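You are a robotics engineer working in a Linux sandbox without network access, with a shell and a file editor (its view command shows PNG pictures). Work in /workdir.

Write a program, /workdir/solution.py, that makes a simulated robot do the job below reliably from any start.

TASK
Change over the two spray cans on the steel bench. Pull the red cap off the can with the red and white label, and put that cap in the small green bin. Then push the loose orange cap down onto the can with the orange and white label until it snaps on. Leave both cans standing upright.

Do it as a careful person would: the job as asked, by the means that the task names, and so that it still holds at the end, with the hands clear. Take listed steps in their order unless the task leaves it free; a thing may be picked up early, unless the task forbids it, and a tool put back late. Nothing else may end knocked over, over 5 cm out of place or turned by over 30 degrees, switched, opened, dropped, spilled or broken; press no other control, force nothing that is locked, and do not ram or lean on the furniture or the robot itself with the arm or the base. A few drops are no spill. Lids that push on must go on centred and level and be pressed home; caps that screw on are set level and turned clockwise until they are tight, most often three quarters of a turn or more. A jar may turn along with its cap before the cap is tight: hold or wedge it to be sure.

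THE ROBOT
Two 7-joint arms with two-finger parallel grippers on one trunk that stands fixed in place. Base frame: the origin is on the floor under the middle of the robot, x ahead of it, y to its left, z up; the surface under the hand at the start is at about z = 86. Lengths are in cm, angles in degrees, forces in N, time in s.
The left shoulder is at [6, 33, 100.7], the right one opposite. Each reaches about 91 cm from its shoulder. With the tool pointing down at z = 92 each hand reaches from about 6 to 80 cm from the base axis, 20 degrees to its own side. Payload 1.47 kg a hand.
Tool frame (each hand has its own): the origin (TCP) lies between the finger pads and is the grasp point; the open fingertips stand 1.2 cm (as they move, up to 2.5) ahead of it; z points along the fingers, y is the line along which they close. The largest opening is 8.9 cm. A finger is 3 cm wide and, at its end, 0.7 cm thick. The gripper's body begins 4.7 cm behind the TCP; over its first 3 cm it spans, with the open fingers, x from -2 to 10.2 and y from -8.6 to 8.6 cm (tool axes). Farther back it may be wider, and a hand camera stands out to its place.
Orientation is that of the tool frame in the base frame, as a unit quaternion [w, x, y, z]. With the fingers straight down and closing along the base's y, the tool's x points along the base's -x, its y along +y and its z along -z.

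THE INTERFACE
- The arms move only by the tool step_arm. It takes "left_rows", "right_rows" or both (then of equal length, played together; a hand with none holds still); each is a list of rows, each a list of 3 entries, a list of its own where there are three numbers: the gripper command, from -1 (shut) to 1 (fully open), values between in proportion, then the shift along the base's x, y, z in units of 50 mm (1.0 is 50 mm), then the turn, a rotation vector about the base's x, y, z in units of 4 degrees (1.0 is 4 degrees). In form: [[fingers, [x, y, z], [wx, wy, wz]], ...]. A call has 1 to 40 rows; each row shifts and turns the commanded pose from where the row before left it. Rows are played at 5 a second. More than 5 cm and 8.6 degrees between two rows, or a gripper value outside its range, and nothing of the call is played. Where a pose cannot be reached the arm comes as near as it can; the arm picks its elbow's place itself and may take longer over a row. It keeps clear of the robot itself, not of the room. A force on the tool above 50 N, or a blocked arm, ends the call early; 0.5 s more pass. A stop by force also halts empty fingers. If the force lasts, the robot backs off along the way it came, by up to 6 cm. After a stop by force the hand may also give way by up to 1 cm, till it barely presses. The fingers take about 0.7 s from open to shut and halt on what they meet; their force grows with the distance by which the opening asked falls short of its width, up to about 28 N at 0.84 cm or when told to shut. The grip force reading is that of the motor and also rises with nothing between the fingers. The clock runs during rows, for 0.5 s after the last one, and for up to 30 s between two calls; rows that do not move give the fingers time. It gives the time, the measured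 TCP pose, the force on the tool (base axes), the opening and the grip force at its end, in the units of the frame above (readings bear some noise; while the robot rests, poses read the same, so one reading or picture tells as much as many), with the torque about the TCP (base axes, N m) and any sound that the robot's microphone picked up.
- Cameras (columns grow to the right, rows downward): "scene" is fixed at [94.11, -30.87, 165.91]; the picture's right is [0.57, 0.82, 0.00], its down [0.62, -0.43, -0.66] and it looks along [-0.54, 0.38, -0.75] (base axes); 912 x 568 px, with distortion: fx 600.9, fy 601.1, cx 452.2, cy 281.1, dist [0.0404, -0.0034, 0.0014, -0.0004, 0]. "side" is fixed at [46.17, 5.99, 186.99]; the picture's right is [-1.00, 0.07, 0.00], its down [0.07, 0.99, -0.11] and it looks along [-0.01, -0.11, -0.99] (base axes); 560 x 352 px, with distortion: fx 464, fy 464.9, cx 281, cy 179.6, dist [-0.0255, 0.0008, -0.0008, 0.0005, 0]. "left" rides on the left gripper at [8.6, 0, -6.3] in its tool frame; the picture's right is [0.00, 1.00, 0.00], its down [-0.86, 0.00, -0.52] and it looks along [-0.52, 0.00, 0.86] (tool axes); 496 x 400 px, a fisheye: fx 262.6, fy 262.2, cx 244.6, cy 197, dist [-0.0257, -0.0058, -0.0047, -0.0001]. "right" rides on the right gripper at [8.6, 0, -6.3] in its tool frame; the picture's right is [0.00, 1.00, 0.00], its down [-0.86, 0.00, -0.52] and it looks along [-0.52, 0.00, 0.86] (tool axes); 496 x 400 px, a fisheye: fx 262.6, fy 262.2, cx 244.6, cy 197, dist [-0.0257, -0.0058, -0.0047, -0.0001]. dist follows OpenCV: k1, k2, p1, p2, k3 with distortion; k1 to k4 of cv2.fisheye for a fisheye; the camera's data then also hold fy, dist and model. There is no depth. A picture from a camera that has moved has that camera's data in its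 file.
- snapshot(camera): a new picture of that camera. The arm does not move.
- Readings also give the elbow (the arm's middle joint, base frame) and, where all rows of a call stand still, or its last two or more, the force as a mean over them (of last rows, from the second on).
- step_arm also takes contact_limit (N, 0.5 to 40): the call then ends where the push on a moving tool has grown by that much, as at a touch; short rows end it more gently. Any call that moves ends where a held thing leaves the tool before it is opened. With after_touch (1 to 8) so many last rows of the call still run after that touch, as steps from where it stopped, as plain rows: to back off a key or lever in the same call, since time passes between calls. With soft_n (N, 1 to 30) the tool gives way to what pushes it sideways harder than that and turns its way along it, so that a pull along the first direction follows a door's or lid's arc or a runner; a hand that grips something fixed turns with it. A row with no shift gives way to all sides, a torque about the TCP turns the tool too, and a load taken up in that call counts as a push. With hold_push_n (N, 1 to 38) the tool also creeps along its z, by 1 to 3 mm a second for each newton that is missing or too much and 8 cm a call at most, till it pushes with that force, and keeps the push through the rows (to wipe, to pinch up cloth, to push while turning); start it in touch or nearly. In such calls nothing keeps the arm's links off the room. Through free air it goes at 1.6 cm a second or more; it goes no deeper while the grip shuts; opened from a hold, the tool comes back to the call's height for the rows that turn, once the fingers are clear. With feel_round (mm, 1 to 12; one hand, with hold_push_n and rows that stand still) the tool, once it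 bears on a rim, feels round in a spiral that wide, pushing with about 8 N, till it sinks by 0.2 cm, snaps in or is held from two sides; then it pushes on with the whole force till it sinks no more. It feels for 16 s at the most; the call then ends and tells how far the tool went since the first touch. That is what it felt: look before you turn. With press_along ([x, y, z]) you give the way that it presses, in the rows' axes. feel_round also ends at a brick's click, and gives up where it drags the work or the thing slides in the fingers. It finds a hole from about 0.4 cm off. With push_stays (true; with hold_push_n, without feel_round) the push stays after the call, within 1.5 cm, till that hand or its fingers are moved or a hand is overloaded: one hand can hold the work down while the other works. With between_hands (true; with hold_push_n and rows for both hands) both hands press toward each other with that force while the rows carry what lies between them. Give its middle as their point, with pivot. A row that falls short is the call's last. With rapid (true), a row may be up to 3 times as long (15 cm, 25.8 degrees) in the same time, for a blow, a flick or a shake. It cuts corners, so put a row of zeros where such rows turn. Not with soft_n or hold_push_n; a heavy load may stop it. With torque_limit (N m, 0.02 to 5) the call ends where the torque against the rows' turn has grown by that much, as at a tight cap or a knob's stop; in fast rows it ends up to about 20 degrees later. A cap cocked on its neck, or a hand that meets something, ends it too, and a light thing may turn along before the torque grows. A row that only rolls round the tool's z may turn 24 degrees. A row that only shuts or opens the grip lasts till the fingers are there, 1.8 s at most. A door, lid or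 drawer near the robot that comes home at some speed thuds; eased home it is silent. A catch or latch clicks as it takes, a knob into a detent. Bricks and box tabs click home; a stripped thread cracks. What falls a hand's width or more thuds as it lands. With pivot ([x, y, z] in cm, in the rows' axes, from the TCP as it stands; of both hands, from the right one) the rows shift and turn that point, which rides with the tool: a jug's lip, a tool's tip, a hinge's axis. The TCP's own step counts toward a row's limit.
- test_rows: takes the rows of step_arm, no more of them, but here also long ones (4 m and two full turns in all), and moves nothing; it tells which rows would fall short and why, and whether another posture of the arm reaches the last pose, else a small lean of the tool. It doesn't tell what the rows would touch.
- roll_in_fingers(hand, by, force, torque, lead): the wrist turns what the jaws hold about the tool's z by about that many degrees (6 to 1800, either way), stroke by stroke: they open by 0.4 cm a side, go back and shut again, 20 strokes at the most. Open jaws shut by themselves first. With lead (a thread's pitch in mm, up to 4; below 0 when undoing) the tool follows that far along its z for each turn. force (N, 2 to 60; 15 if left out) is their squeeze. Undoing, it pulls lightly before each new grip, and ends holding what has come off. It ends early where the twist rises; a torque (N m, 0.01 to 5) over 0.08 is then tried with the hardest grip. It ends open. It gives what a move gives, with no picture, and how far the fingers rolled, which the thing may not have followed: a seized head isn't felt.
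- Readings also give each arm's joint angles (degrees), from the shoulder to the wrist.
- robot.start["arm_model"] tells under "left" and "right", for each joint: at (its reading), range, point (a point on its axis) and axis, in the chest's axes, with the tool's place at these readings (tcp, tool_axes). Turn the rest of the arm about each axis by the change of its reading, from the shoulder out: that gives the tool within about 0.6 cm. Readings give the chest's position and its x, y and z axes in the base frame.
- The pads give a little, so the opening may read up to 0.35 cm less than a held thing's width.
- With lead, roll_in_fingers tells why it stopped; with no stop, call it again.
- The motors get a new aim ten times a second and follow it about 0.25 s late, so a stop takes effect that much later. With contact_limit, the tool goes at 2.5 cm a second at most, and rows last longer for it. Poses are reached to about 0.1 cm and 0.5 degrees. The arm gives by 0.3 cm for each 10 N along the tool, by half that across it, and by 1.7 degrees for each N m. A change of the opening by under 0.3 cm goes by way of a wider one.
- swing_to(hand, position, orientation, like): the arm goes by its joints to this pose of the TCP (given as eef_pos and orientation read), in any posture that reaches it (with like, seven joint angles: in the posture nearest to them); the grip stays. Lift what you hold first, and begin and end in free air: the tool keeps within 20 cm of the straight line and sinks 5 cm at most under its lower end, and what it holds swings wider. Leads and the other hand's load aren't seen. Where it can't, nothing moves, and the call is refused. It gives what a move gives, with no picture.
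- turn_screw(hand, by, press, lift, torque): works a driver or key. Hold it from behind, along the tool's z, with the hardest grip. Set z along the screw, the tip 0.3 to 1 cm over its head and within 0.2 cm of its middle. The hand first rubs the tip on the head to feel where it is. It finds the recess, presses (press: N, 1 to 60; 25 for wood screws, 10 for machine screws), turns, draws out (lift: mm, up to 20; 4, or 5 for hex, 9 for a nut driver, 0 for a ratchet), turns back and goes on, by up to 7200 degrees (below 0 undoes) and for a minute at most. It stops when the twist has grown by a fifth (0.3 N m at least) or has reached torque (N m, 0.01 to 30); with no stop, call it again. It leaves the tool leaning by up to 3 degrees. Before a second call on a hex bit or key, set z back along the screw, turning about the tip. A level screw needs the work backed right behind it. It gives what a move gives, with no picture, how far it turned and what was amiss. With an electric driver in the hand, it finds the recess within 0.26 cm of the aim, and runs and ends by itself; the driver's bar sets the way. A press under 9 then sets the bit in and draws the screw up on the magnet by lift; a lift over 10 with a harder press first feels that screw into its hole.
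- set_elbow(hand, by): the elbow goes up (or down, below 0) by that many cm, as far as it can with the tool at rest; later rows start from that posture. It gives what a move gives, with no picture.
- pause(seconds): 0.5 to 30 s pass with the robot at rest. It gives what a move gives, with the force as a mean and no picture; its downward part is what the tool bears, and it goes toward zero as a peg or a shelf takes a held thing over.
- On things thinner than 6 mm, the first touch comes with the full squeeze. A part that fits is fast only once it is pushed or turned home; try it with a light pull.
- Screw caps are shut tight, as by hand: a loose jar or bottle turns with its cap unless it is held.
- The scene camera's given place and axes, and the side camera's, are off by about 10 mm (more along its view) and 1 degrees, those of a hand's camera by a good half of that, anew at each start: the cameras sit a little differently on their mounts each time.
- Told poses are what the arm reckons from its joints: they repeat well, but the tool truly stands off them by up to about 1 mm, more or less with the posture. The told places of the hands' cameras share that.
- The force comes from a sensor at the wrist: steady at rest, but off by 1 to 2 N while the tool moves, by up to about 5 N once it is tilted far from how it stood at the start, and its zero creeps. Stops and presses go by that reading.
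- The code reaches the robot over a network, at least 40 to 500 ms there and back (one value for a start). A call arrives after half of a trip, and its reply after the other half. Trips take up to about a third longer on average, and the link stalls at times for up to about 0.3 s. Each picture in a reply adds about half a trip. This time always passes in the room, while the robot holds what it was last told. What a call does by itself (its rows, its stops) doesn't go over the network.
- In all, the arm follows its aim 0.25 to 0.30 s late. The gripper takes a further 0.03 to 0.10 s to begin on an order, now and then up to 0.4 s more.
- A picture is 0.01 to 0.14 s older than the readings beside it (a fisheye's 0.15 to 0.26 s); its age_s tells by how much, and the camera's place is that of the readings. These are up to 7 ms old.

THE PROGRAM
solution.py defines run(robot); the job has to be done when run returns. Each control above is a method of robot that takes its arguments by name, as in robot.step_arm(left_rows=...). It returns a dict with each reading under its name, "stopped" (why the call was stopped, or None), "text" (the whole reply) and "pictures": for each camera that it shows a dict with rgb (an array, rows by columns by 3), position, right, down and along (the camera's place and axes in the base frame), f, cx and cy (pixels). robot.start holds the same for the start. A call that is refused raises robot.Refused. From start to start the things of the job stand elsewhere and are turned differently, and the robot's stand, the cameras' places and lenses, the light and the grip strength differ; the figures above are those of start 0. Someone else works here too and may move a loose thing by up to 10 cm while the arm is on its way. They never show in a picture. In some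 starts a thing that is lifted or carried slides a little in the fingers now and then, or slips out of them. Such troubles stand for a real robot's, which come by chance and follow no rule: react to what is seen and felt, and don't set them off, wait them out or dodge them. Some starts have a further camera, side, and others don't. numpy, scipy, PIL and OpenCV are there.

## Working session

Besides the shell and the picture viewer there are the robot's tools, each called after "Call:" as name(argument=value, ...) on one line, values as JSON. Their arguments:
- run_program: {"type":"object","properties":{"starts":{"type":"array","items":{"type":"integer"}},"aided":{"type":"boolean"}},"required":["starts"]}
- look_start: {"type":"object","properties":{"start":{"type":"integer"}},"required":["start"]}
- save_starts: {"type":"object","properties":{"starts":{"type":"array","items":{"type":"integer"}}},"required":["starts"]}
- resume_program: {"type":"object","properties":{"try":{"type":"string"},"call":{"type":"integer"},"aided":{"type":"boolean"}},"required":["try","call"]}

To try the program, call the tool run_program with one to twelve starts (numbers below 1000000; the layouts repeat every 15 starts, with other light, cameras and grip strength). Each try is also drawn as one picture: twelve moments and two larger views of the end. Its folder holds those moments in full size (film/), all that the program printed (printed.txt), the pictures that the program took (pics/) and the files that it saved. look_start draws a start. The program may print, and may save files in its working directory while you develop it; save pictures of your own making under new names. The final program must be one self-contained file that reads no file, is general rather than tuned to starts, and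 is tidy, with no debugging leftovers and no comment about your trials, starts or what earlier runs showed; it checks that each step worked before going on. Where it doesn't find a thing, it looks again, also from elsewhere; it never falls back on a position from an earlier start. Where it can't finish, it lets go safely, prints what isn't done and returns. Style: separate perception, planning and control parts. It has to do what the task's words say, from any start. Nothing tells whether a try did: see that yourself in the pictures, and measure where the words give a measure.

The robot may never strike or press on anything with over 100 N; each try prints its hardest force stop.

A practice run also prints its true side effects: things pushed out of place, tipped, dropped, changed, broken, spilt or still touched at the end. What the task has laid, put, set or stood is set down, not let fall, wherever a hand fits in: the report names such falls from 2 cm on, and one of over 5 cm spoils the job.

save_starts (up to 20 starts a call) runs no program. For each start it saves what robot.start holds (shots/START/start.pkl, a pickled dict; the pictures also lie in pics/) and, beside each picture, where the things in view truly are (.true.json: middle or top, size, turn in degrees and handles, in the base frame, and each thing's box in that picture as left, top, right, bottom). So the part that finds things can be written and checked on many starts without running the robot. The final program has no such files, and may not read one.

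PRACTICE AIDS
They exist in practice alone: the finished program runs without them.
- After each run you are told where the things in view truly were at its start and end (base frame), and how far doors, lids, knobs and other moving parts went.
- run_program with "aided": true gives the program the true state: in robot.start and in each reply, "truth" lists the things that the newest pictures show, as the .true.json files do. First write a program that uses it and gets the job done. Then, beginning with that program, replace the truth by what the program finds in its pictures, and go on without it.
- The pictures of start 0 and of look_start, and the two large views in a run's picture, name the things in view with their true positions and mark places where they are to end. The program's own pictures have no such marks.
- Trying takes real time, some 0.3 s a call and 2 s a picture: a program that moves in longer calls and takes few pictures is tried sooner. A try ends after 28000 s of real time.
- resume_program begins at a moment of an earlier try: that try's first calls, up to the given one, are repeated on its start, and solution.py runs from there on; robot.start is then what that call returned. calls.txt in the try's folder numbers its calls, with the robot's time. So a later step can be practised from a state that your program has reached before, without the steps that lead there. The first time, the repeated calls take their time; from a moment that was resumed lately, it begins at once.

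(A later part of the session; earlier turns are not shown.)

```bash
cd /workdir && wc -l src/*.py && cat src/a_geometry.py src/b_perception.py
```

```text
  309 src/a_geometry.py
  454 src/b_perception.py
  366 src/c_planning.py
  135 src/d_control.py
  358 src/e_job.py
 1622 total
"""Change over two spray cans: red cap off and into the bin, orange cap snapped on.

The file has five parts: geometry, perception, planning, control and the job itself.
Lengths are in cm, angles in degrees and forces in N, in the robot's base frame.
"""
import itertools
from dataclasses import dataclass, replace

import cv2
import numpy as np
from scipy.spatial.transform import Rotation

# ======================================================================================
# Geometry: the things, the tool's pose and the arms
# ======================================================================================

HANDS = ("left", "right")
OTHER = {"left": "right", "right": "left"}
UP = np.array([0.0, 0.0, 1.0])

BENCH = 86.0
RADIUS = 3.3                         # of the cans and of their caps
CAN_HEIGHT = 16.2                    # to the top of the nozzle
CAN_SHOULDER = 13.0                  # where the rim of a seated cap lies
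CAN_BAND = (0.3, 1.65)               # the coloured band round the foot of a label
CAP_HEIGHT = 4.6
BIN_HEIGHT = 6.0
BIN_FLOOR = 0.5
BIN_RIM = np.array([9.4, 6.9])       # half sizes: outside the rim,
BIN_MOUTH = np.array([8.2, 5.7])     # inside the rim,
BIN_FOOT = np.array([7.8, 5.3])      # and outside the foot
BIN_TAPER = 0.15                     # the walls' slope
CAP_ON_BENCH = BENCH + CAP_HEIGHT / 2        # heights of a cap's middle
CAP_ON_CAN = CAP_ON_BENCH + CAN_SHOULDER
FULL_OPENING = 8.9
FINGERTIP = 2.6                      # how far the shut fingers stand ahead of the TCP

LEVEL_TOOL = np.array([[0.0, 0.0, 1.0], [0.0, -1.0, 0.0], [1.0, 0.0, 0.0]])


@dataclass
class Thing:
    """A can, cap or bin. Its place is a cap's middle, or the middle of a can's or bin's foot."""
    kind: str
    colour: str
    place: np.ndarray
    axes: np.ndarray
    upright: bool = True             # stands level at a known height

    @property
    def name(self):
        return f"{self.colour} {self.kind}"

    @property
    def axis(self):
        """The direction of the thing's top."""
        return self.axes[:, 2]

    def local(self, points):
        return (points - self.place) @ self.axes

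    def upturned(self):
        return replace(self, axes=self.axes * [1, -1, -1])

    def contains(self, point):
        """Whether this is a bin with the point in it, below its rim."""
        return self.kind == "bin" and (np.abs(self.local(point)) < [*BIN_MOUTH, BIN_HEIGHT]).all()

    def shift_to(self, later):
        """About how far the thing's parts are from where they are in its later pose."""
        lever = BIN_RIM[0] * self.axes[:, 0] if self.kind == "bin" else RADIUS * self.axis
        turned = np.cross(lever, later.axes[:, 0 if self.kind == "bin" else 2])
        return length(later.place - self.place) + length(turned)

    def distance(self, points):
        """Distance from points to the thing's surface, negative inside."""
        p = self.local(points)
        z = p[..., 2]
        if self.kind == "bin":
            outside = (np.abs(p[..., :2]) - BIN_RIM).max(-1)
            inside = (BIN_MOUTH - np.abs(p[..., :2])).min(-1)
            inside -= BIN_TAPER * np.maximum(BIN_HEIGHT - z, 0)
            return corner_distance(np.maximum(outside, inside), z - BIN_HEIGHT)
        out = np.hypot(p[..., 0], p[..., 1])
        if self.kind == "cap":
            return corner_distance(out - RADIUS, np.abs(z) - CAP_HEIGHT / 2)
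        return np.minimum(corner_distance(out - RADIUS, z - CAN_SHOULDER),
                          corner_distance(out - 0.65 * RADIUS, z - CAN_HEIGHT))


def corner_distance(a, b):
    """Signed distance to a solid that is bounded by two surfaces at right angles."""
    return np.hypot(np.maximum(a, 0), np.maximum(b, 0)) + np.minimum(np.maximum(a, b), 0)


def length(vectors):
    return np.linalg.norm(vectors, axis=-1)


def unit(vectors):
    return vectors / np.maximum(length(vectors), 1e-9)[..., None]


def turn(vector):
    """Rotation matrix of a rotation vector in radians."""
    return Rotation.from_rotvec(vector).as_matrix()


def frame_about(axis):
    """Right-handed axes (as columns) whose third is the given direction."""
    z = unit(axis)
    x = unit(np.cross(np.where(np.abs(z[..., 1:2]) < 0.9, [0.0, 1.0, 0.0], UP), z))
    return np.stack([x, np.cross(z, x), z], -1)


def ring(radius, z, angles):
    angles = np.radians(angles)
    return np.stack([radius * np.cos(angles), radius * np.sin(angles), np.full(len(angles), z)], -1)


def rectangle(half, z, per_side=1):
    corners = np.array([[1, 1], [-1, 1], [-1, -1], [1, -1], [1, 1]]) * half
    sides = [np.linspace(a, b, per_side, endpoint=False) for a, b in zip(corners, corners[1:])]
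    return np.column_stack([np.vstack(sides), np.full(4 * per_side, z)])


def bearing(vector):
    return np.degrees(np.arctan2(vector[1], vector[0]))


def tool_axes(poses):
    """Axes of the tool at poses (x, y, z, heading, bank, pitch).

    At pitch 0 the fingers lie level along the heading with the camera on top, at pitch 90 they
    point down. Bank tilts the line along which they close.
    """
    poses = np.asarray(poses, float)
    turns = Rotation.from_euler("ZXY", poses[..., 3:].reshape(-1, 3), degrees=True).as_matrix()
    return turns.reshape(poses.shape[:-1] + (3, 3)) @ LEVEL_TOOL


def tool_pose(position, quaternion):
    """The pose (x, y, z, heading, bank, pitch) of a reading."""
    axes = Rotation.from_quat(np.roll(quaternion, -1)).as_matrix()
    heading, bank, pitch = Rotation.from_matrix(axes @ LEVEL_TOOL.T).as_euler("ZXY", degrees=True)
    return np.r_[position, heading, bank, (pitch + 90) % 360 - 90]


def shifted(poses, by):
    poses = np.array(poses, float)
    poses[..., :3] += by
    return poses


def sample_path(keys, shift, angle):
    """Poses along paths through key poses (..., k, 6), in steps of at most shift and angle.

    Returns the poses, the first key among them, and the index of every key.
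    """
    legs = np.diff(keys, axis=-2)
    steps = np.maximum(length(legs[..., :3]) / shift, length(legs[..., 3:]) / angle)
    steps = np.maximum(np.ceil(np.atleast_2d(steps).max(0)), 1).astype(int)
    parts = [keys[..., :1, :]]
    for i, count in enumerate(steps):
        share = np.arange(1, count + 1)[:, None] / count
        parts.append(keys[..., i, None, :] + share * legs[..., i, None, :])
    return np.concatenate(parts, -2), np.r_[0, np.cumsum(steps)]


def balls_along(start, end, radius):
    """Balls (x, y, z, radius) that fill a capsule."""
    count = int(np.ceil(length(np.subtract(end, start)) / (1.1 * radius))) + 1
    return np.column_stack([np.linspace(start, end, count), np.full(count, radius)])


def hand_balls(opening):
    """Balls in the tool frame that fill the gripper and the last link at this opening."""
    pad = opening / 2
    tip = FINGERTIP - 0.068 * pad ** 2
    capsules = [
        ((0.4, -2.4, -7.4), (0.4, 2.4, -7.4), 2.8),          # body
        ((0.0, -1.8, -11.0), (0.0, 1.8, -11.0), 3.4),
        ((-1.1, -3.8, -5.7), (-1.1, 3.8, -5.7), 1.2),
        ((1.9, -3.8, -5.7), (1.9, 3.8, -5.7), 1.2),
        ((0.0, 0.0, -14.0), (0.0, 0.0, -26.0), 4.2),         # flange and last link
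        ((9.1, 0.0, -8.2), (9.1, 0.0, -8.2), 2.0),           # camera and its stalk
        ((5.0, 0.0, -11.0), (7.0, 0.0, -9.8), 1.1)]
    for side in (-1, 1):
        finger, knuckle = side * (pad + 0.6), side * (pad + 3.1)
        capsules += [
            ((0.9, finger, tip - 0.6), (0.9, finger, tip - 4.0), 0.7),
            ((-0.9, finger, tip - 0.6), (-0.9, finger, tip - 4.0), 0.7),
            ((0.0, side * (pad + 1.0), tip - 4.3), (0.0, knuckle, tip - 7.4), 1.4),
            ((0.0, side * (pad + 2.0), -8.0), (0.0, side * (pad + 2.0), -8.0), 1.4),
            ((-4.6, side * 0.8, -9.1), (-4.6, side * 0.8, -10.6), 1.4),      # box on the back
            ((0.0, side * 4.0, -16.5), (0.0, side * 4.0, -16.5), 1.5)]       # connector
    return np.vstack([balls_along(*capsule) for capsule in capsules])


def carried(balls, places, axes):
    """Balls given in a frame, at that frame's places (..., 3) and axes (..., 3, 3)."""
    centres = balls[:, :3] @ np.swapaxes(axes, -1, -2) + places[..., None, :]
    return np.concatenate([centres, np.broadcast_to(balls[:, 3:], centres.shape[:-1] + (1,))], -1)


class Arm:
    """Kinematics and rough shape of one arm, for many postures (n, 7) at once."""

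    def __init__(self, start, hand):
        model = start["arm_model"][hand]
        chest, chest_axes = np.array(start["chest position"]), np.array(start["chest axes"])
        self.home = np.array(model["at"])
        self.low, self.high = np.array(model["range"]).T
        self.points = np.array(model["point"]) @ chest_axes + chest
        self.hinges = unit(np.array(model["axis"]) @ chest_axes)
        self.tcp = np.array(model["tcp"]) @ chest_axes + chest
        self.tool = (np.array(model["tool_axes"]) @ chest_axes).T
        self.shoulder, _, upper, elbow, wrist, _, _ = self.points
        self.span = length(elbow - self.shoulder) + length(wrist - elbow)
        upper_arm, forearm = elbow - self.shoulder, wrist - elbow
        bend = bearing((upper_arm @ forearm, np.cross(upper_arm, forearm) @ self.hinges[3]))
        self.low[3] = self.home[3] - bend + 6            # the elbow is kept from going straight
        in_tool = (wrist - self.tcp) @ self.tool
        self.wrist_back, self.wrist_aside = -in_tool[2], length(in_tool[:2])
        self.side = np.sign(self.shoulder[1])            # the arms are mirror images
        back = self.hinges[4] * np.sign((elbow - wrist) @ self.hinges[4])
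        elbow_out, wrist_out = self.side * self.hinges[[3, 5]]
        heel = self.tcp - (self.wrist_back + 1.5) * self.tool[:, 2]
        self.links = [(1, balls_along(self.shoulder, upper, 8.0)),
                      (3, balls_along(elbow - 2 * elbow_out, elbow + 7 * elbow_out, 6.5)),
                      (3, balls_along(elbow + 7 * elbow_out, wrist + 26 * back + 7 * elbow_out, 5.5)),
                      (3, balls_along(wrist + 27 * back, wrist + 16 * back, 4.9)),
                      (4, balls_along(wrist + 12 * back + 3.5 * wrist_out,
                                      wrist + 4 * back + 6.5 * wrist_out, 4.2)),
                      (4, balls_along(wrist - 2.2 * wrist_out, wrist + 5.4 * wrist_out, 4.8)),
                      (5, balls_along((wrist + heel) / 2, heel, 5.0))]

    def frames(self, joints):
        """How each link has turned (n, 7, 3, 3) and shifted (n, 7, 3) from the home posture."""
        angles = np.radians(joints - self.home)[..., None, None]
        rotation, shift = np.eye(3), np.zeros(3)
        rotations, shifts = [], []
        for i, (point, hinge) in enumerate(zip(self.points, self.hinges)):
            cross = np.cross(np.eye(3), hinge)
            step = (np.eye(3) + np.sin(angles[:, i]) * cross
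                    + (1 - np.cos(angles[:, i])) * (cross @ cross))
            shift = shift + (rotation @ (point - step @ point)[..., None])[..., 0]
            rotation = rotation @ step
            rotations.append(rotation)
            shifts.append(shift)
        return np.stack(rotations, 1), np.stack(shifts, 1)

    def balls(self, joints, tool_balls):
        """Balls (..., m, 4) that fill the tool and the links at postures (..., 7)."""
        rotations, shifts = self.frames(joints.reshape(-1, 7))
        last = rotations[:, 6]
        parts = [carried(tool_balls, last @ self.tcp + shifts[:, 6], last @ self.tool)]
        parts += [carried(balls, shifts[:, i], rotations[:, i]) for i, balls in self.links]
        return np.concatenate(parts, 1).reshape(joints.shape[:-1] + (-1, 4))

    def spare_reach(self, poses):
        """By how much the wrist could go farther from the shoulder, in the best posture."""
        ahead = tool_axes(poses)[..., 2]
        heel = poses[..., :3] - self.wrist_back * ahead - self.shoulder
        along = (heel * ahead).sum(-1)
        across = length(heel - along[..., None] * ahead)
        return self.span - np.hypot(along, across - self.wrist_aside)

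    def follow(self, joints, paths):
        """Postures (n, s, 7) along paths (n, s, 6), by least joint motion as the robot moves.

        Also gives the ease (n, s) at each: the degrees left to the nearest joint limit, negative
        where the pose is missed or the joints would have to race.
        """
        axes = tool_axes(paths)
        joints = np.tile(np.maximum(joints, self.low), (len(paths), 1))
        postures, ease = [], []
        for step in range(paths.shape[1]):
            before = joints
            for _ in range(3 if step else 8):
                rotations, shifts = self.frames(joints)
                points = (rotations @ self.points[..., None])[..., 0] + shifts
                hinges = (rotations @ self.hinges[..., None])[..., 0]
                tcp = rotations[:, 6] @ self.tcp + shifts[:, 6]
                twist = np.cross(rotations[:, 6] @ self.tool, axes[:, step], axis=1).sum(2) / 2
                error = np.hstack([paths[:, step, :3] - tcp, 25 * twist])
                effect = np.concatenate([np.cross(hinges, tcp[:, None] - points), 25 * hinges], 2)
                normal = np.swapaxes(effect, 1, 2) @ effect + 0.05 * np.eye(6)
                change = np.degrees(effect @ np.linalg.solve(normal, error[..., None]))[..., 0]
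                joints = joints + change / np.maximum(np.abs(change).max(1, keepdims=True) / 20, 1)
            room = np.minimum(joints - self.low, self.high - joints).min(1)
            missed = (length(error) > 0.3) | (np.abs(joints - before).max(1) > 35)
            postures.append(joints)
            ease.append(np.where(missed, -np.inf, room))
        return np.stack(postures, 1), np.stack(ease, 1)


@dataclass
class Stance:
    """One arm as it stands."""
    arm: Arm
    pose: np.ndarray
    joints: np.ndarray
    opening: float

    def balls(self):
        return self.arm.balls(self.joints, hand_balls(self.opening))


# ======================================================================================
# Perception: coloured outlines are fitted in all pictures at once. The same fit corrects
# the cameras' mounts, which are told only roughly.
# ======================================================================================

NAMES = ("red cap", "orange cap", "green bin", "red can", "orange can")
CAMERAS = ("scene", "side", "left", "right")
MOUNT_DOUBT = {"scene": 1.0, "side": 1.0, "left": 0.5, "right": 0.5}     # cm, and degrees
COLOURS = {"red": (357, 13, 0.33), "orange": (26, 14, 0.40),     # hue, spread, least saturation
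           "warm": (16, 32, 0.33), "green": (128, 45, 0.22)}
GRID = np.stack(np.meshgrid(np.arange(12, 110, 0.5), np.arange(-65, 65, 0.5), indexing="ij"), -1)
CAP_PROFILE = ((3.3, -2.3), (3.3, 1.6), (3.2, 1.95), (2.95, 2.2), (2.6, 2.3))
CAP_HULL = np.vstack([ring(r, z, np.arange(0, 360, 7.5)) for r, z in CAP_PROFILE])
< truncated lines 330-498 >
...  or sample(share, within).sum() >= 0.5 * sample(view.share["warm"], within).sum())
    colour = "warm" if thing.name == "red cap" else thing.colour
    share, strength = view.share[colour], view.strength[colour]
    count = int(2 * max(reach * scale, 2.5))
    offsets = np.arange(-count, count + 1) / 2
    line = pixels[:, None] + offsets[:, None] * normals[:, None]
    inner, outer = [sample(share, line + d * normals[:, None]) for d in (-1.5, 2.5)]
    fall = sample(strength, line - normals[:, None]) - sample(strength, line + normals[:, None])
    best = (fall * inner * (1 - outer)).argmax(1)
    rows = np.arange(len(best))
    found = ((inner - outer)[rows, best] > 0.4) & (np.abs(best - count) < count) & filled
    weights = np.maximum(fall - 0.5 * fall[rows, best, None], 0) + 1e-9
    weights *= np.abs(offsets - offsets[best, None]) <= 2
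    edges = pixels + (weights @ offsets / weights.sum(1))[:, None] * normals
    return Sighting(view, points[found], edges[found], normals[found], scale, len(points))


def misfit(sighting, thing, fixes):
    """Pixels from the edges to the outline, and how they change with the mount and the thing."""
    view = sighting.view
    eye, axes = view.mount(fixes)
    spokes = sighting.points @ thing.axes.T
    rays = (spokes + thing.place - eye) @ axes
    nudges = np.vstack([np.zeros(3), 0.01 * np.eye(3)])[:, None]
    errors = ((view.pixels(rays + nudges) - sighting.edges) * sighting.normals).sum(-1)
    slope = (errors[1:] - errors[0]).T / 0.01
    in_base = slope @ axes.T
    return (errors[0], np.hstack([-slope, np.cross(slope, rays)]),
            np.hstack([in_base, np.cross(spokes, in_base)]))


def pattern(kind):
    """Points round a thing's place that should show its colour, and points that should not.

    A can's have their x toward the eye, a cap's their z, and a bin's are in its own frame.
    """
    if kind == "can":
        front = np.array([0, -20, 20, -40, 40, -60, 60])
        return (ring(RADIUS, np.mean(CAN_BAND), front),
                np.vstack([ring(RADIUS + 1.0, 0.0, 1.5 * front), ring(RADIUS, 7.0, front),
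                           ring(RADIUS, 9.0, front)]))
    if kind == "cap":
        round_about = np.arange(0, 360, 30)
        return (np.vstack([ring(r, 0.0, round_about[::n]) for r, n in ((1.6, 4), (2.2, 2), (3, 1))]),
                ring(4.5, 0.0, round_about))
    return (np.vstack([ring(3.5, BIN_HEIGHT, [0, 120, 240]), rectangle(BIN_FOOT - 1, 0.0),
                       rectangle(BIN_RIM - 0.9, BIN_HEIGHT, 4)]),
            rectangle(BIN_RIM + 1.2, BIN_HEIGHT, 4))


def votes(view, fixes, kind, colour, places, yaws):
    """How well the thing's pattern fits the view at each place (n, 3) and yaw."""
    eye, axes = view.mount(fixes)
    coloured, plain = pattern(kind)

    def shown(points, at, frames):
        world = points @ np.swapaxes(frames, -1, -2) + at[:, None]
        return sample(view.share[colour], view.pixels((world - eye) @ axes))

    def facing(at, yaw):
        if kind == "bin":
            return turn(np.radians(yaw) * UP)
        if kind == "cap":
            return frame_about(eye - at)
        toward = unit((eye - at) * [1, 1, 0])
        return np.stack([toward, np.cross(UP, toward), np.broadcast_to(UP, toward.shape)], -1)

    result = np.zeros((len(yaws), len(places)), np.float32)
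    likely = shown(coloured[:3], places, facing(places, 0)).max(1) > 0.3
    at = places[likely]
    for i, yaw in enumerate(yaws if len(at) else ()):
        frames = facing(at, yaw)
        result[i, likely] = (shown(coloured, at, frames).mean(1)
                             * (1 - shown(plain, at, frames).mean(1))) ** 2
    return result


class Perception:
    """Finds the things in a set of pictures, and learns the cameras' mounts as it goes."""

    def __init__(self):
        self.fixes = np.zeros(6 * len(CAMERAS))
        doubt = [MOUNT_DOUBT[camera] * np.repeat([1.0, np.radians(1.0)], 3) for camera in CAMERAS]
        self.doubt = np.diag(np.concatenate(doubt) ** 2)
        self.least_doubt = 0.03 ** 2 * self.doubt
        self.views, self.balls, self.solids = [], None, {}

    def locate(self, pictures, arm_balls, expected, held=None):
        """The things that the pictures show, by name. Expected things are tried first."""
        self.views = [View(camera, picture) for camera, picture in pictures.items()]
        self.balls, self.solids = arm_balls, dict(expected)
        matches = {}
        for name in NAMES:
            match = self.search(name, expected.get(name), name == held)
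            if match and match.credible:
                if name == "orange cap" and self.upturned(match.thing, expected.get(name)):
                    match = self.fit(match.thing.upturned())
                matches[name] = match
                self.solids[name] = match.thing
        found = {}
        if held != "red cap" and self.binned(matches.get("red cap"), matches.get("green bin")):
            middle = matches["green bin"].thing.place + (BIN_FLOOR + CAP_HEIGHT / 2) * UP
            found["red cap"] = Thing("cap", "red", middle, np.eye(3))
            matches.pop("red cap", None)
        things = [match.thing for match in matches.values()]
        sightings = [match.sightings for match in matches.values()]
        things, fixes, _ = self.adjust(things, sightings, self.fixes, (8, 4, 2, 1, 1))
        sightings = [self.sight(thing, fixes, 0.3) for thing in things]
        things, self.fixes, doubt = self.adjust(things, sightings, fixes, (1, 1))
        self.doubt = doubt + self.least_doubt
        found.update(zip(matches, things))
        return found

    def upturned(self, cap, expected):
        """Whether the end taken for a cap's top is the open one, which is dark for its slant."""
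        closed = 0.02 + 0.1 * cap.axis @ (expected.axis if expected else UP)
        shaded = (length(self.balls[:, :3] - cap.place - 11 * UP) < self.balls[:, 3] + 7).any()
        for view in () if shaded else self.views:
            eye, axes = view.mount(self.fixes)
            toward = unit(cap.local(eye))
            end = np.sign(toward[2])
            face = [ring(r, end * CAP_HEIGHT / 2, np.arange(0, 360, 30)) for r in (1.2, 1.8, 2.3)]
            wall = [ring(RADIUS, end * z, bearing(toward) + np.linspace(-50, 50, 12))
                    for z in (-0.6, 0.2, 1.0)]
            points = np.vstack(face + wall) @ cap.axes.T + cap.place
            pixels = view.pixels((points - eye) @ axes)
            lost = ~view.frames(pixels) | hidden(points, eye, self.balls, self.others(cap), 0.3)
            if 0.3 < abs(toward[2]) < 0.93 and lost.mean() < 0.15:
                face, wall = np.median(sample(view.brightness, pixels).reshape(2, -1), 1) + 1
                closed += end * (np.log(face / wall) + 0.45 - 0.6 * end * cap.axis[2])
        return closed < 0

    def binned(self, cap, bin_):
        """Whether the red cap lies in the bin, too dim for an outline, with its colour showing."""
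        if not bin_ or (cap and cap.convincing):
            return False
        spread = np.stack(np.meshgrid(*[np.linspace(-1, 1, 20)] * 2), -1).reshape(-1, 2)
        mouth = np.insert(spread * BIN_MOUTH, 2, BIN_HEIGHT, axis=1)
        mouth = mouth @ bin_.thing.axes.T + bin_.thing.place
        beside = [solid for solid in self.solids.values()
                  if not bin_.thing.contains(np.r_[solid.place[:2], BENCH])]
        area = 0.0
        for view in self.views:
            eye, axes = view.mount(self.fixes)
            red = sample(view.share["red"], view.pixels((mouth - eye) @ axes))
            red[hidden(mouth, eye, self.balls, beside, 0.8)] = 0
            area += 4 * BIN_MOUTH.prod() * red.mean()
        return area > 0.5 * np.pi * RADIUS ** 2

    def search(self, name, expected, is_held):
        """The best match for a thing, from ever wider guesses until one is convincing."""
        best = None
        for guesses in self.guesses(name, expected, is_held):
            matches = [self.fit(guess) for guess in guesses] + ([best] if best else [])
            best = max(matches, key=lambda match: match.merit, default=None)
            if best and best.convincing:
                return best
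        if best and best.thing.kind == "bin":    # other green things can draw its outline aside
            nudged = [self.fit(replace(best.thing, place=best.thing.place + best.thing.axes @ nudge))
                      for nudge in ring(2.5, 0.0, np.arange(0, 360, 90))]
            best = max(nudged + [best], key=lambda match: match.merit)
        return best

    def guesses(self, name, expected, is_held):
        """Rounds of guesses: as expected, then standing anywhere, then lying any way up."""
        colour, kind = name.split()
        if expected:
            yield [expected]
        if is_held:
            yield [replace(expected, axes=turn(expected.axes @ tilt) @ expected.axes)
                   for tilt in ring(0.4, 0.0, np.arange(0, 360, 60))]
        elif kind != "cap":
            yield self.peaks(kind, colour, BENCH)
        else:
            on_bench = self.peaks(kind, colour, CAP_ON_BENCH)
            on_can = self.peaks(kind, colour, CAP_ON_CAN)
            yield on_bench + on_can + [cap.upturned() for cap in on_bench]
            leans = np.vstack([UP, -UP, ring(1.0, 0.0, np.arange(0, 360, 45)),
                               ring(1.0, 1.0, np.arange(0, 360, 90)),
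                               ring(1.0, -1.0, np.arange(45, 360, 90))])
            raised = self.peaks(kind, colour, CAP_ON_BENCH + BIN_HEIGHT * 0.7)
            spots = [self.fit(replace(cap, upright=False))
                     for cap in on_bench[:1] + raised[:1] + on_can[:1]]
            if spots:
                spot = max(spots, key=lambda match: match.merit).thing
                yield [replace(spot, axes=frame_about(lean)) for lean in leans]

    def slack(self, view, place):
        """How far a thing may seem out of place in a view because of the camera's mount."""
        spread = np.sqrt(np.diag(self.doubt)[view.slot])
        far = length(place - view.picture["position"])
        return min(2 * np.hypot(spread[:2].max(), far * spread[3:5].max()), 4.5)

    def peaks(self, kind, colour, height):
        """The two places at this height where the views together best show such a thing."""
        stride = 2 if kind != "can" else 1
        yaws = np.arange(0, 180, 10) if kind == "bin" else [0]
        grid = GRID[::stride, ::stride]
        places = np.insert(grid.reshape(-1, 2), 2, height, axis=1)
        total = np.zeros((len(yaws), len(places)))
        for view in self.views:
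            size = 2 * int(self.slack(view, places.mean(0)) / (0.5 * stride) + 0.5) + 1
            disc = cv2.getStructuringElement(cv2.MORPH_ELLIPSE, (size, size))
            for i, layer in enumerate(votes(view, self.fixes, kind, colour, places, yaws)):
                spread = cv2.dilate(layer.reshape(grid.shape[:2]), disc)
                total[i] += cv2.GaussianBlur(spread, (size, size), 0).ravel()
        found = []
        while len(found) < 2 and total.max() > 0.1:
            yaw, cell = np.unravel_index(total.argmax(), total.shape)
            found.append(Thing(kind, colour, places[cell], turn(np.radians(yaws[yaw]) * UP)))
            total[:, length(places - places[cell]) < 2 * RADIUS] = 0
        return found

    def others(self, thing):
        return [solid for solid in self.solids.values() if solid.name != thing.name]

    def sight(self, thing, fixes, reach, slide=False):
        """The thing's edges in all views that show it."""
        sightings = [find_edges(view, thing, fixes, (self.balls, self.others(thing)), reach,
                                0.75 + self.slack(view, thing.place) if slide else 0)
                     for view in self.views]
        return [sighting for sighting in sightings if sighting]

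    def fit(self, thing):
        """Draw a guess onto the edges near it and rate the result."""
        fixes = self.fixes
        reaches = (0.8, 0.4) if thing.upright else (1.2, 0.8, 0.5, 0.3)
        for reach in reaches:
            sightings = self.sight(thing, fixes, reach, slide=reach == reaches[0])
            (thing,), fixes, _ = self.adjust([thing], [sightings], fixes, (10 * reach, 2, 1))
        agreeing = sum((np.abs(misfit(s, thing, fixes)[0]) < 0.8 + 0.08 * s.scale).sum()
                       for s in sightings)
        in_sight = sum(sighting.expected for sighting in sightings)
        if thing.kind == "cap" and any(solid.kind == "can" and solid.distance(thing.place) < -2
                                       and thing.place[2] < BENCH + CAN_SHOULDER
                                       for solid in self.solids.values()):
            agreeing = 0             # that is the can's label
        return Match(thing, sightings, agreeing / OUTLINE_POINTS, agreeing / max(in_sight, 1))

    def adjust(self, things, sightings, fixes, tolerances):
        """Robust least squares for the things' poses and the mounts: one step a tolerance.

        Returns the things, the fixes and the fixes' covariance.
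        """
        mounts = len(fixes)
        size = mounts + 6 * len(things)
        trust = np.linalg.inv(self.doubt)
        for tolerance in tolerances:
            normal, pull = np.zeros((size, size)), np.zeros(size)
            normal[:mounts, :mounts], pull[:mounts] = trust, trust @ (self.fixes - fixes)
            for i, thing in enumerate(things):
                own = slice(mounts + 6 * i, mounts + 6 * i + 6)
                stiffness = [0.01, 0.01, 1e8, 1e8, 1e8, 1] if thing.upright else [0.2] * 3 + [20] * 3
                spin = np.r_[0, 0, 0, thing.axis] * (thing.kind != "bin")
                normal[own, own] += np.diag(stiffness) + 1e5 * np.outer(spin, spin)
                for sighting in sightings[i]:
                    errors, by_mount, by_thing = misfit(sighting, thing, fixes)
                    slopes = np.zeros((len(errors), size))
                    slopes[:, sighting.view.slot], slopes[:, own] = by_mount, by_thing
                    # Edges err each by itself, and all together as a shift and as a swelling.
                    blur = 1 + (0.05 * sighting.scale) ** 2
                    noise = np.diag(0.4 * (blur + (errors / tolerance) ** 2)) + 0.3 * blur
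                    noise += (0.1 + (0.05 * sighting.scale) ** 2) * sighting.normals @ sighting.normals.T
                    weighted = np.linalg.solve(noise, slopes)
                    normal += slopes.T @ weighted
                    pull -= errors @ weighted
            step = np.linalg.solve(normal, pull)
            fixes = fixes + step[:mounts]
            things = [replace(thing, place=thing.place + move[:3], axes=turn(move[3:]) @ thing.axes)
                      for thing, move in zip(things, step[mounts:].reshape(-1, 6))]
        return things, fixes, np.linalg.inv(normal)[:mounts, :mounts]
```

```bash
cd /workdir && cat src/c_planning.py
```

```text
# ======================================================================================
# Planning: many ways to reach a goal are rated for clearance and for the joints' ease.
# An approach is a few stations (tool poses) that end at the goal; a route leads to the first.
# ======================================================================================

HOVER = 5.5                          # lifts fingers or a held cap clear of a cap or nozzle
GRIP_HIGH = 0.8                      # a cap is gripped this far above its middle
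HOLD_HEIGHT = BENCH + 9.3
RELEASE_OPENING = 7.7
LEAST_GAP = 0.35
LEAST_EASE = 3.0
CLUTTER = 4.4                        # flat parts up to this height may lie anywhere on the bench
REAR_CORNER = 60.0                   # no camera watches beside the stand: keep |y| - x under this
# Pitches of a grasp, each with how far the cap sits toward the fingertips. Flat ones reach farthest.
PITCHES = {90: 0, 75: 0, 60: 0.3, 52: 1.2, 45: 1.3, 38: 1.4, 30: 1.4, 105: 0, 115: 0.3}
HEADINGS = np.arange(0, 360, 10)


@dataclass
class Load:
    """A cap in a hand, with its pose in the tool frame."""
    hand: str
    cap: Thing

    @classmethod
    def taken(cls, hand, pose, cap):
        axes = tool_axes(pose)
        return cls(hand, replace(cap, place=(cap.place - pose[:3]) @ axes, axes=axes.T @ cap.axes,
                                 upright=False))

    def at(self, pose):
        """The cap in the base frame when the tool is at this pose."""
        axes = tool_axes(pose)
        return replace(self.cap, place=pose[:3] + axes @ self.cap.place, axes=axes @ self.cap.axes)

    def pitch(self, lean=0.0):
        """The tool's pitch at which the cap leans forward by that angle."""
        ahead, _, up = LEVEL_TOOL @ self.cap.axis
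        return (lean - bearing((up, ahead)) + 90) % 360 - 90

    def poses(self, places, headings, lean=0.0):
        """Tool poses that bring the cap's middle to each of the places, at each heading."""
        poses = np.array([[*place, heading, 0.0, self.pitch(lean)]
                          for place in places for heading in headings])
        return shifted(poses, -tool_axes(poses) @ self.cap.place)

    def balls(self):
        middles = np.vstack([ring(2.3, z, np.arange(0, 360, 45)) for z in (-1.3, 1.3)])
        return carried(np.insert(middles, 3, 1.3, axis=1), self.cap.place, self.cap.axes)


@dataclass
class Plan:
    hand: str
    route: np.ndarray
    stations: np.ndarray


def from_above(poses, heights):
    """Approaches that come straight down to the poses, with stations at these heights over them."""
    return np.stack([shifted(poses, height * UP) for height in (*heights, 0.0)], 1)


def holds(can, arm):
    """Approaches from the side, with level fingers, to the body of a can."""
    ahead = bearing(can.place - arm.shoulder)
    poses = np.array([[*can.place[:2], HOLD_HEIGHT, ahead + aside, 0.0, pitch]
                      for aside in range(-100, 101, 10) for pitch in (5, 9)])
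    back = -ring(1.0, 0.0, poses[:, 3])
    high = shifted(poses, 6 * back + 15 * UP) + [0, 0, 0, 0, 0, 8]
    return np.stack([high, shifted(poses, 6.5 * back), shifted(poses, 3 * back), poses], 1)


def grasps(cap):
    """Approaches from above to a cap in any pose, with the fingers closing across its axis."""
    point = cap.place + GRIP_HIGH * cap.axis * cap.axis[2]
    poses = np.array([[*point, bearing(cap.axis) + heading, 0.0, pitch]
                      for heading in HEADINGS for pitch in PITCHES])
    axes = tool_axes(poses)
    poses = shifted(poses, -axes[..., 2] * np.tile(list(PITCHES.values()), len(HEADINGS))[:, None])
    return from_above(poses[np.abs(axes[..., 1] @ cap.axis) < 0.15], (2 * HOVER, HOVER))


def drags(cap, things, area):
    """Approaches of the shut fingers that slide a cap toward free room, and their costs.

    The fingertips bear on the cap, or reach into it if it is upturned. A lying cap is slid endwise.
    """
    asides = (0, 20, -20, 180, 160, -160) if abs(cap.axis[2]) < 0.7 else range(0, 360, 20)
    ways = np.vstack([ring(far, 0.0, bearing(cap.axis) + np.array(asides)) for far in (5, 9, 13)])
    hull = CAP_HULL[::3] @ cap.axes.T + cap.place
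    swept = hull + (ways[:, None] * np.linspace(0, 1, 14)[:, None])[:, :, None]
    gaps = np.min([thing.distance(swept).min(2) for thing in things], 0)
    ends = (cap.place + ways)[:, :2]
    costs = (np.maximum(7 - gaps[:, -1], 0) + 0.1 * length(ways) + 0.1 * ways[:, 0]
             + 0.5 * length(ends - np.clip(ends, area[0][:2], area[1][:2])))
    costs[gaps.min(1) < min(gaps[0, 0], 0.3) - 0.3] = np.inf
    best = np.argsort(costs)[:5]
    top = resting_height(np.degrees(np.arccos(np.clip(cap.axis[2], -1, 1))))
    tip = cap.place + (-0.8 * top if cap.axis[2] < -0.7 else top) * UP
    poses = np.array([[*tip, heading, bank, pitch] for heading in HEADINGS[::2]
                      for bank in (0, 15, -15) for pitch in (90, 75, 60, 45, 105, 120)])
    ahead = tool_axes(poses)[..., 2]
    poses = shifted(poses, -FINGERTIP * ahead + 1.5 * length(ahead[:, :2])[:, None] * UP)
    down = from_above(poses, [cap.place[2] + top + 3 - tip[2]])
    approaches = [np.hstack([down, shifted(down[:, ::-1], way)]) for way in ways[best]]
    return np.vstack(approaches), (2 * costs[best, None] + 10 * (1 + ahead[:, 2])).ravel()


def resting_height(lean):
    """Height of a cap's middle over what it rests on."""
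    return np.abs(ring(1.0, 0.0, [lean])[0, :2]) @ [CAP_HEIGHT / 2, RADIUS]


def into_bin(load, bin_):
    """Approaches that bring a held cap down to the bin's floor, or as near to it as may be.

    Returns them with costs that favour the floor itself and its middle.
    """
    lean = min((0, 90, 180, 270), key=lambda lean: abs(load.pitch(lean) - 72))
    spots = np.array(list(itertools.product((0, -1.4, 1.4, -2.6, 2.6, -3.5, 3.5), (0, -1.1, 1.1),
                                            (0, 0.7, 1.4, 2.1, 3.0, 3.9))))
    floor = bin_.place + (BIN_FLOOR + resting_height(lean)) * UP
    poses = load.poses(floor + spots @ bin_.axes.T, bearing(bin_.axes[:, 0]) + HEADINGS, lean)
    spots = np.repeat(spots, len(HEADINGS), axis=0)
    over_rim = BIN_HEIGHT - BIN_FLOOR + 1.5 - spots[:, 2:]
    return from_above(poses, [over_rim]), spots ** 2 @ [0.05, 0.5, 1.0] + 3 * spots[:, 2]


def onto_can(load, can):
    """Approaches that bring a held cap level onto a can, and their costs."""
    poses = load.poses([[*can.place[:2], CAP_ON_CAN]], HEADINGS)
    return from_above(poses, (HOVER,)), np.zeros(len(poses))


def onto_bench(load, things, area):
    """Approaches that set a held cap down in a free spot of that area, and their costs.

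    A cap that can't be stood upright is laid on its side rather than on its top.
    """
    grid = np.array(list(itertools.product(*np.linspace(*area, 9).T[:2], [BENCH])))
    merit = np.min([thing.distance(grid + UP) for thing in things], 0, initial=12) - 0.1 * grid[:, 0]
    merit[[any(thing.contains(spot + UP) for thing in things) for spot in grid]] = -50
    spots = np.zeros((0, 3))
    while len(spots) < 5:
        spots = np.vstack([spots, grid[merit.argmax()]])
        merit[length(grid - spots[-1]) < 5] -= 4
    leans = {0: 0.0, 90: 4.0, 270: 4.0, 105: 5.0, 255: 5.0, 180: 30.0}
    poses = [load.poses(spots + resting_height(lean) * UP, HEADINGS, lean) for lean in leans]
    return from_above(np.vstack(poses), (HOVER,)), np.repeat(list(leans.values()), len(poses[0]))


def lookouts(arm, variant):
    """Poses beside the work from which the hand's camera sees it, and their costs.

    Each variant looks from elsewhere.
    """
    x, y, z, heading, pitch = ((48, 37, 116, -55, 45), (64, 26, 120, -70, 60),
                               (54, 22, 124, 0, 55))[variant]
    changes = np.array(list(itertools.product((0, 6, -6), (0, 6), (0, 30, -30))))
    poses = [[[x + ahead, arm.side * (y + out), z + out, arm.side * (heading + swing), 0.0, pitch]]
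             for ahead, out, swing in changes]
    return np.array(poses), np.abs(changes) @ [0.1, 0.25, 0.1]


@dataclass
class World:
    """What a plan has to reckon with."""
    stances: dict
    things: list
    bumps: list                      # tool poses that something unseen kept a hand from reaching
    area: tuple                      # corners of the part of the bench that things have stood on


class Planner:
    """Plans the moves of one hand among the things and the other arm."""

    def __init__(self, hand, world, opening=FULL_OPENING, load=None):
        self.hand, self.stance, self.arm = hand, world.stances[hand], world.stances[hand].arm
        self.things, self.bumps = world.things, world.bumps
        other = world.stances.get(OTHER[hand])
        self.other = other.balls() if other else np.zeros((0, 4))
        self.tool, self.laden = hand_balls(opening), load is not None
        self.laden_tool = np.vstack([self.tool, load.balls()]) if load else self.tool

    def gaps(self, balls):
        """Least gaps from balls (..., m, 4) to the bench, rear corners, other arm and things."""
        centres, radii = balls[..., :3], balls[..., 3]
        x, y, z = np.ascontiguousarray(np.moveaxis(centres, -1, 0), np.float32)
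        to_arm = np.full(radii.shape, 50, np.float32)
        for cx, cy, cz, radius in self.other.astype(np.float32):
            np.minimum(to_arm, np.sqrt((x - cx) ** 2 + (y - cy) ** 2 + (z - cz) ** 2) - radius, to_arm)
        distances = [z - BENCH, np.maximum((REAR_CORNER - np.abs(y) + x) / np.sqrt(2), x), to_arm]
        distances += [thing.distance(centres) for thing in self.things]
        return np.stack([(distance - radii).min(-1) for distance in distances], -1)

    def wariness(self, poses):
        """Cost of poses (..., 6) for being like those at which a hand was blocked."""
        cost = np.zeros(poses.shape[:-1])
        for bump in self.bumps:
            across = np.sin(np.radians(poses[..., 3] - bump[3]))
            cost += 20 * np.exp(-(length(poses[..., :3] - bump[:3]) / 5) ** 2 - (across / 0.5) ** 2)
        return cost

    def crowding(self, balls):
        """Cost of the tightest places along approaches, given by their balls (n, s, m, 4)."""
        gaps = self.gaps(balls).min(1)
        bulky = np.where(balls[..., 3] > 1, balls[..., 2] - balls[..., 3], np.inf).min((1, 2))
        cost = 2 * np.maximum(BENCH + CLUTTER - bulky, 0)
        cost += (6 * np.exp(-np.maximum(gaps[:, 1:], 0) / 1.2)).sum(1)
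        return np.where(gaps.min(1) < LEAST_GAP, np.inf, cost)

    def screen(self, approaches, costs):
        """Add rough costs to those given, from the hand's shape and the arm's length alone."""
        spare = self.arm.spare_reach(approaches).min(1)
        costs = np.where(spare > 0.5, costs + 3 * np.exp(-np.abs(spare) / 2), np.inf)
        left = np.isfinite(costs)
        if left.any():
            poses, _ = sample_path(approaches[left], 4.0, 15)
            costs[left] += self.crowding(carried(self.tool, poses[..., :3], tool_axes(poses)))
        return costs

    def rehearse(self, approaches, costs):
        """The approaches that the arm can follow, best first, with costs and final postures."""
        here, count = self.stance.pose, len(approaches)
        approaches, costs = np.tile(approaches, (2, 1, 1)), np.tile(costs, 2)
        windings = np.floor((approaches[:, 0, 3] - here[3]) / 360) + np.repeat([0, 1], count)
        approaches[..., 3] -= 360 * windings[:, None]
        path, marks = sample_path(np.insert(approaches, 0, here, axis=1), 3.0, 10)
        postures, ease = self.arm.follow(self.stance.joints, path)
        effort = np.abs(np.diff(postures, axis=1)).sum((1, 2))
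        postures, ease = postures[:, marks[1]:], ease[:, marks[1]:].min(1)
        costs = costs + self.crowding(self.arm.balls(postures, self.tool)) + 0.003 * effort
        costs += np.where(ease < LEAST_EASE, np.inf, 4 * np.exp(-np.abs(ease) / 12))
        costs += 3 * np.exp(-np.abs(postures[..., 5]).min(1) / 12)     # a straight wrist flips
        order = [i for i in np.argsort(costs) if np.isfinite(costs[i])]
        return approaches[order], costs[order], postures[order, -1]

    def rate(self, approaches, costs):
        """Rehearse the approaches, the most promising first, until several prove feasible."""
        costs = costs + self.wariness(approaches).max(1)
        screened = self.screen(approaches, costs)
        ranked = np.argsort(screened)[:np.isfinite(screened).sum()]
        rated = approaches[:0], np.zeros(0), np.zeros((0, 7))
        for count in np.unique(np.minimum((100, 500), len(ranked))):
            if count and len(rated[0]) < 10:
                rated = self.rehearse(approaches[ranked[:count]], costs[ranked[:count]])
        return rated

    def least_cost(self, approaches, costs):
        return min(self.rate(approaches, costs)[1], default=np.inf)

    def is_clear(self, keys):
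        """Whether the hand and arm would touch nothing on their way through these poses."""
        path, _ = sample_path(np.vstack([self.stance.pose, keys])[None], 2.0, 10)
        postures, _ = self.arm.follow(self.stance.joints, path)
        return self.gaps(self.arm.balls(postures, self.tool)).min() > -0.2

    def detours(self, goal):
        """Key poses (n, 5, 6) of ways to the goal: backing off or not, rising, and swerving."""
        here, routes = self.stance.pose, []
        for back, height, early, late in itertools.product((0, 7), (0, 24, 31), (0, 0.3), (0.7, 1)):
            out = shifted(here, -back * tool_axes(here)[:, 2])
            vias = out + np.outer((early, late), goal - out)
            vias[:, 2] = np.maximum(vias[:, 2], BENCH + height)
            routes.append([here, out, *vias, goal])
        swerves = np.random.default_rng(0).normal(size=(2 * len(routes), 2, 6)) * [7, 7, 3, 20, 0, 15]
        routes = np.tile(routes, (3, 1, 1))
        routes[-len(swerves):, 2:4] += swerves
        return routes

    def route(self, goal):
        """Key poses of the best way through free air to the goal, or None."""
        routes = self.detours(goal)
        path, _ = sample_path(routes, 2.5, 10)
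        postures, ease = self.arm.follow(self.stance.joints, path)
        able = ease[:, 1:].min(1) >= np.clip(ease[0, 0] - 0.5, -6, LEAST_EASE)
        if not able.any():
            return None
        routes, path, postures, ease = routes[able], path[able], postures[able], ease[able]
        balls = self.arm.balls(postures, self.laden_tool)
        gaps = self.gaps(balls)
        steps = length(np.diff(path, axis=1) * [1, 1, 1, 0.2, 0.2, 0.2])
        lowest = (balls[:, 1:, :len(self.laden_tool)] @ [0, 0, 1, -1]).min(2)
        toll = 0.05 + 1.0 * (lowest < BENCH + CLUTTER)
        if not self.laden:           # a can may be moved into the way
            toll += 0.15 * (lowest < CAP_ON_CAN + 4)
        toll += (2 * np.exp(-np.maximum(gaps[:, 1:], 0) / 1.5)).sum(2)
        toll += 0.3 * np.exp(-np.abs(ease[:, 1:]) / 10) + self.wariness(path[:, 1:])
        costs = (toll * steps).sum(1) + 0.003 * np.abs(np.diff(postures, axis=1)).sum((1, 2))
        allowed = np.minimum(np.minimum(gaps[:, 0], gaps[:, -1]) - 0.2, 1.2)
        allowed = np.maximum(allowed, np.minimum(gaps[:, 0] - 0.2, LEAST_GAP))
        costs[(gaps.min(1) < allowed).any(1)] = np.inf
        return routes[costs.argmin(), 1:] if np.isfinite(costs.min()) else None

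    def plans(self, approaches, costs):
        """Whole plans for the best few approaches, best first."""
        rated = self.rate(approaches, costs)[0]
        for rank in (0, 1, 2, 4, 8, 16, 32, 64):
            route = self.route(rated[rank, 0]) if rank < len(rated) else None
            if route is not None:
                yield Plan(self.hand, route, rated[rank])


def grasp_costs(hand, world, cap, approaches, sequel):
    """Costs of grasps: for leaning, and for the sequel, which gives the approaches of a load."""
    others = [thing for thing in world.things if thing is not cap]
    alone = World({hand: world.stances[hand]}, others, [], world.area)
    planner = Planner(hand, alone, RELEASE_OPENING)
    poses = approaches[:, -1]
    costs = 0.02 * np.abs(poses[:, 5] - 88)
    for pitch in np.unique(poses[:, 5]):
        alike = poses[:, 5] == pitch
        for facing in (-1, 1) if abs(cap.axis[2]) < 0.98 else (0,):
            group = alike & (facing * ring(1.0, 0.0, poses[:, 3]) @ cap.axis >= 0)
            if group.any():
                load = Load.taken(hand, poses[group][0], cap)
                after = planner.least_cost(*sequel(load))
                if np.isinf(after):  # the cap would have to be set down and taken anew
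                    after = 150 + planner.least_cost(*onto_bench(load, others, world.area))
                costs[group] += after
    return costs


def best_hand_first(planners, approaches, costs):
    """The plans of several hands, each with its own costs for the approaches."""
    options = sorted(zip(planners, costs), key=lambda pair: pair[0].least_cost(approaches, pair[1]))
    for planner, own_costs in options:
        yield from planner.plans(approaches, own_costs)


def pick_plans(hands, world, cap, sequel):
    """Plans for one of these hands to grasp a cap in a way that suits the sequel."""
    approaches = grasps(cap)
    costs = [grasp_costs(hand, world, cap, approaches, sequel) for hand in hands]
    return best_hand_first([Planner(hand, world) for hand in hands], approaches, costs)


def drag_plans(world, cap):
    """Plans for either hand to slide a cap out of a tight place."""
    world = replace(world, things=[thing for thing in world.things if thing is not cap])
    approaches, costs = drags(cap, world.things, world.area)
    return best_hand_first([Planner(hand, world, 0.0) for hand in HANDS], approaches, [costs, costs])


def hold_plans(world, cap, sequel):
    """Plans for a hand to hold the can under a cap, so that the other can take the cap."""
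    pulls, options = grasps(cap), []
    for holder in HANDS:
        puller = OTHER[holder]
        pull_costs = grasp_costs(puller, world, cap, pulls, sequel)
        planner = Planner(holder, world)
        approaches = holds(cap, planner.arm)
        rated = zip(*planner.rate(approaches, np.zeros(len(approaches))))
        for stations, cost, joints in itertools.islice(rated, 14):
            holding = Stance(planner.arm, stations[-1], joints, 2 * RADIUS)
            then = replace(world, stances={**world.stances, holder: holding})
            cost += Planner(puller, then).least_cost(pulls, pull_costs)
            if np.isfinite(cost):
                options.append((cost, planner, stations))
    for _, planner, stations in sorted(options, key=lambda option: option[0]):
        route = planner.route(stations[0])
        if route is not None:
            yield Plan(planner.hand, route, stations)
```

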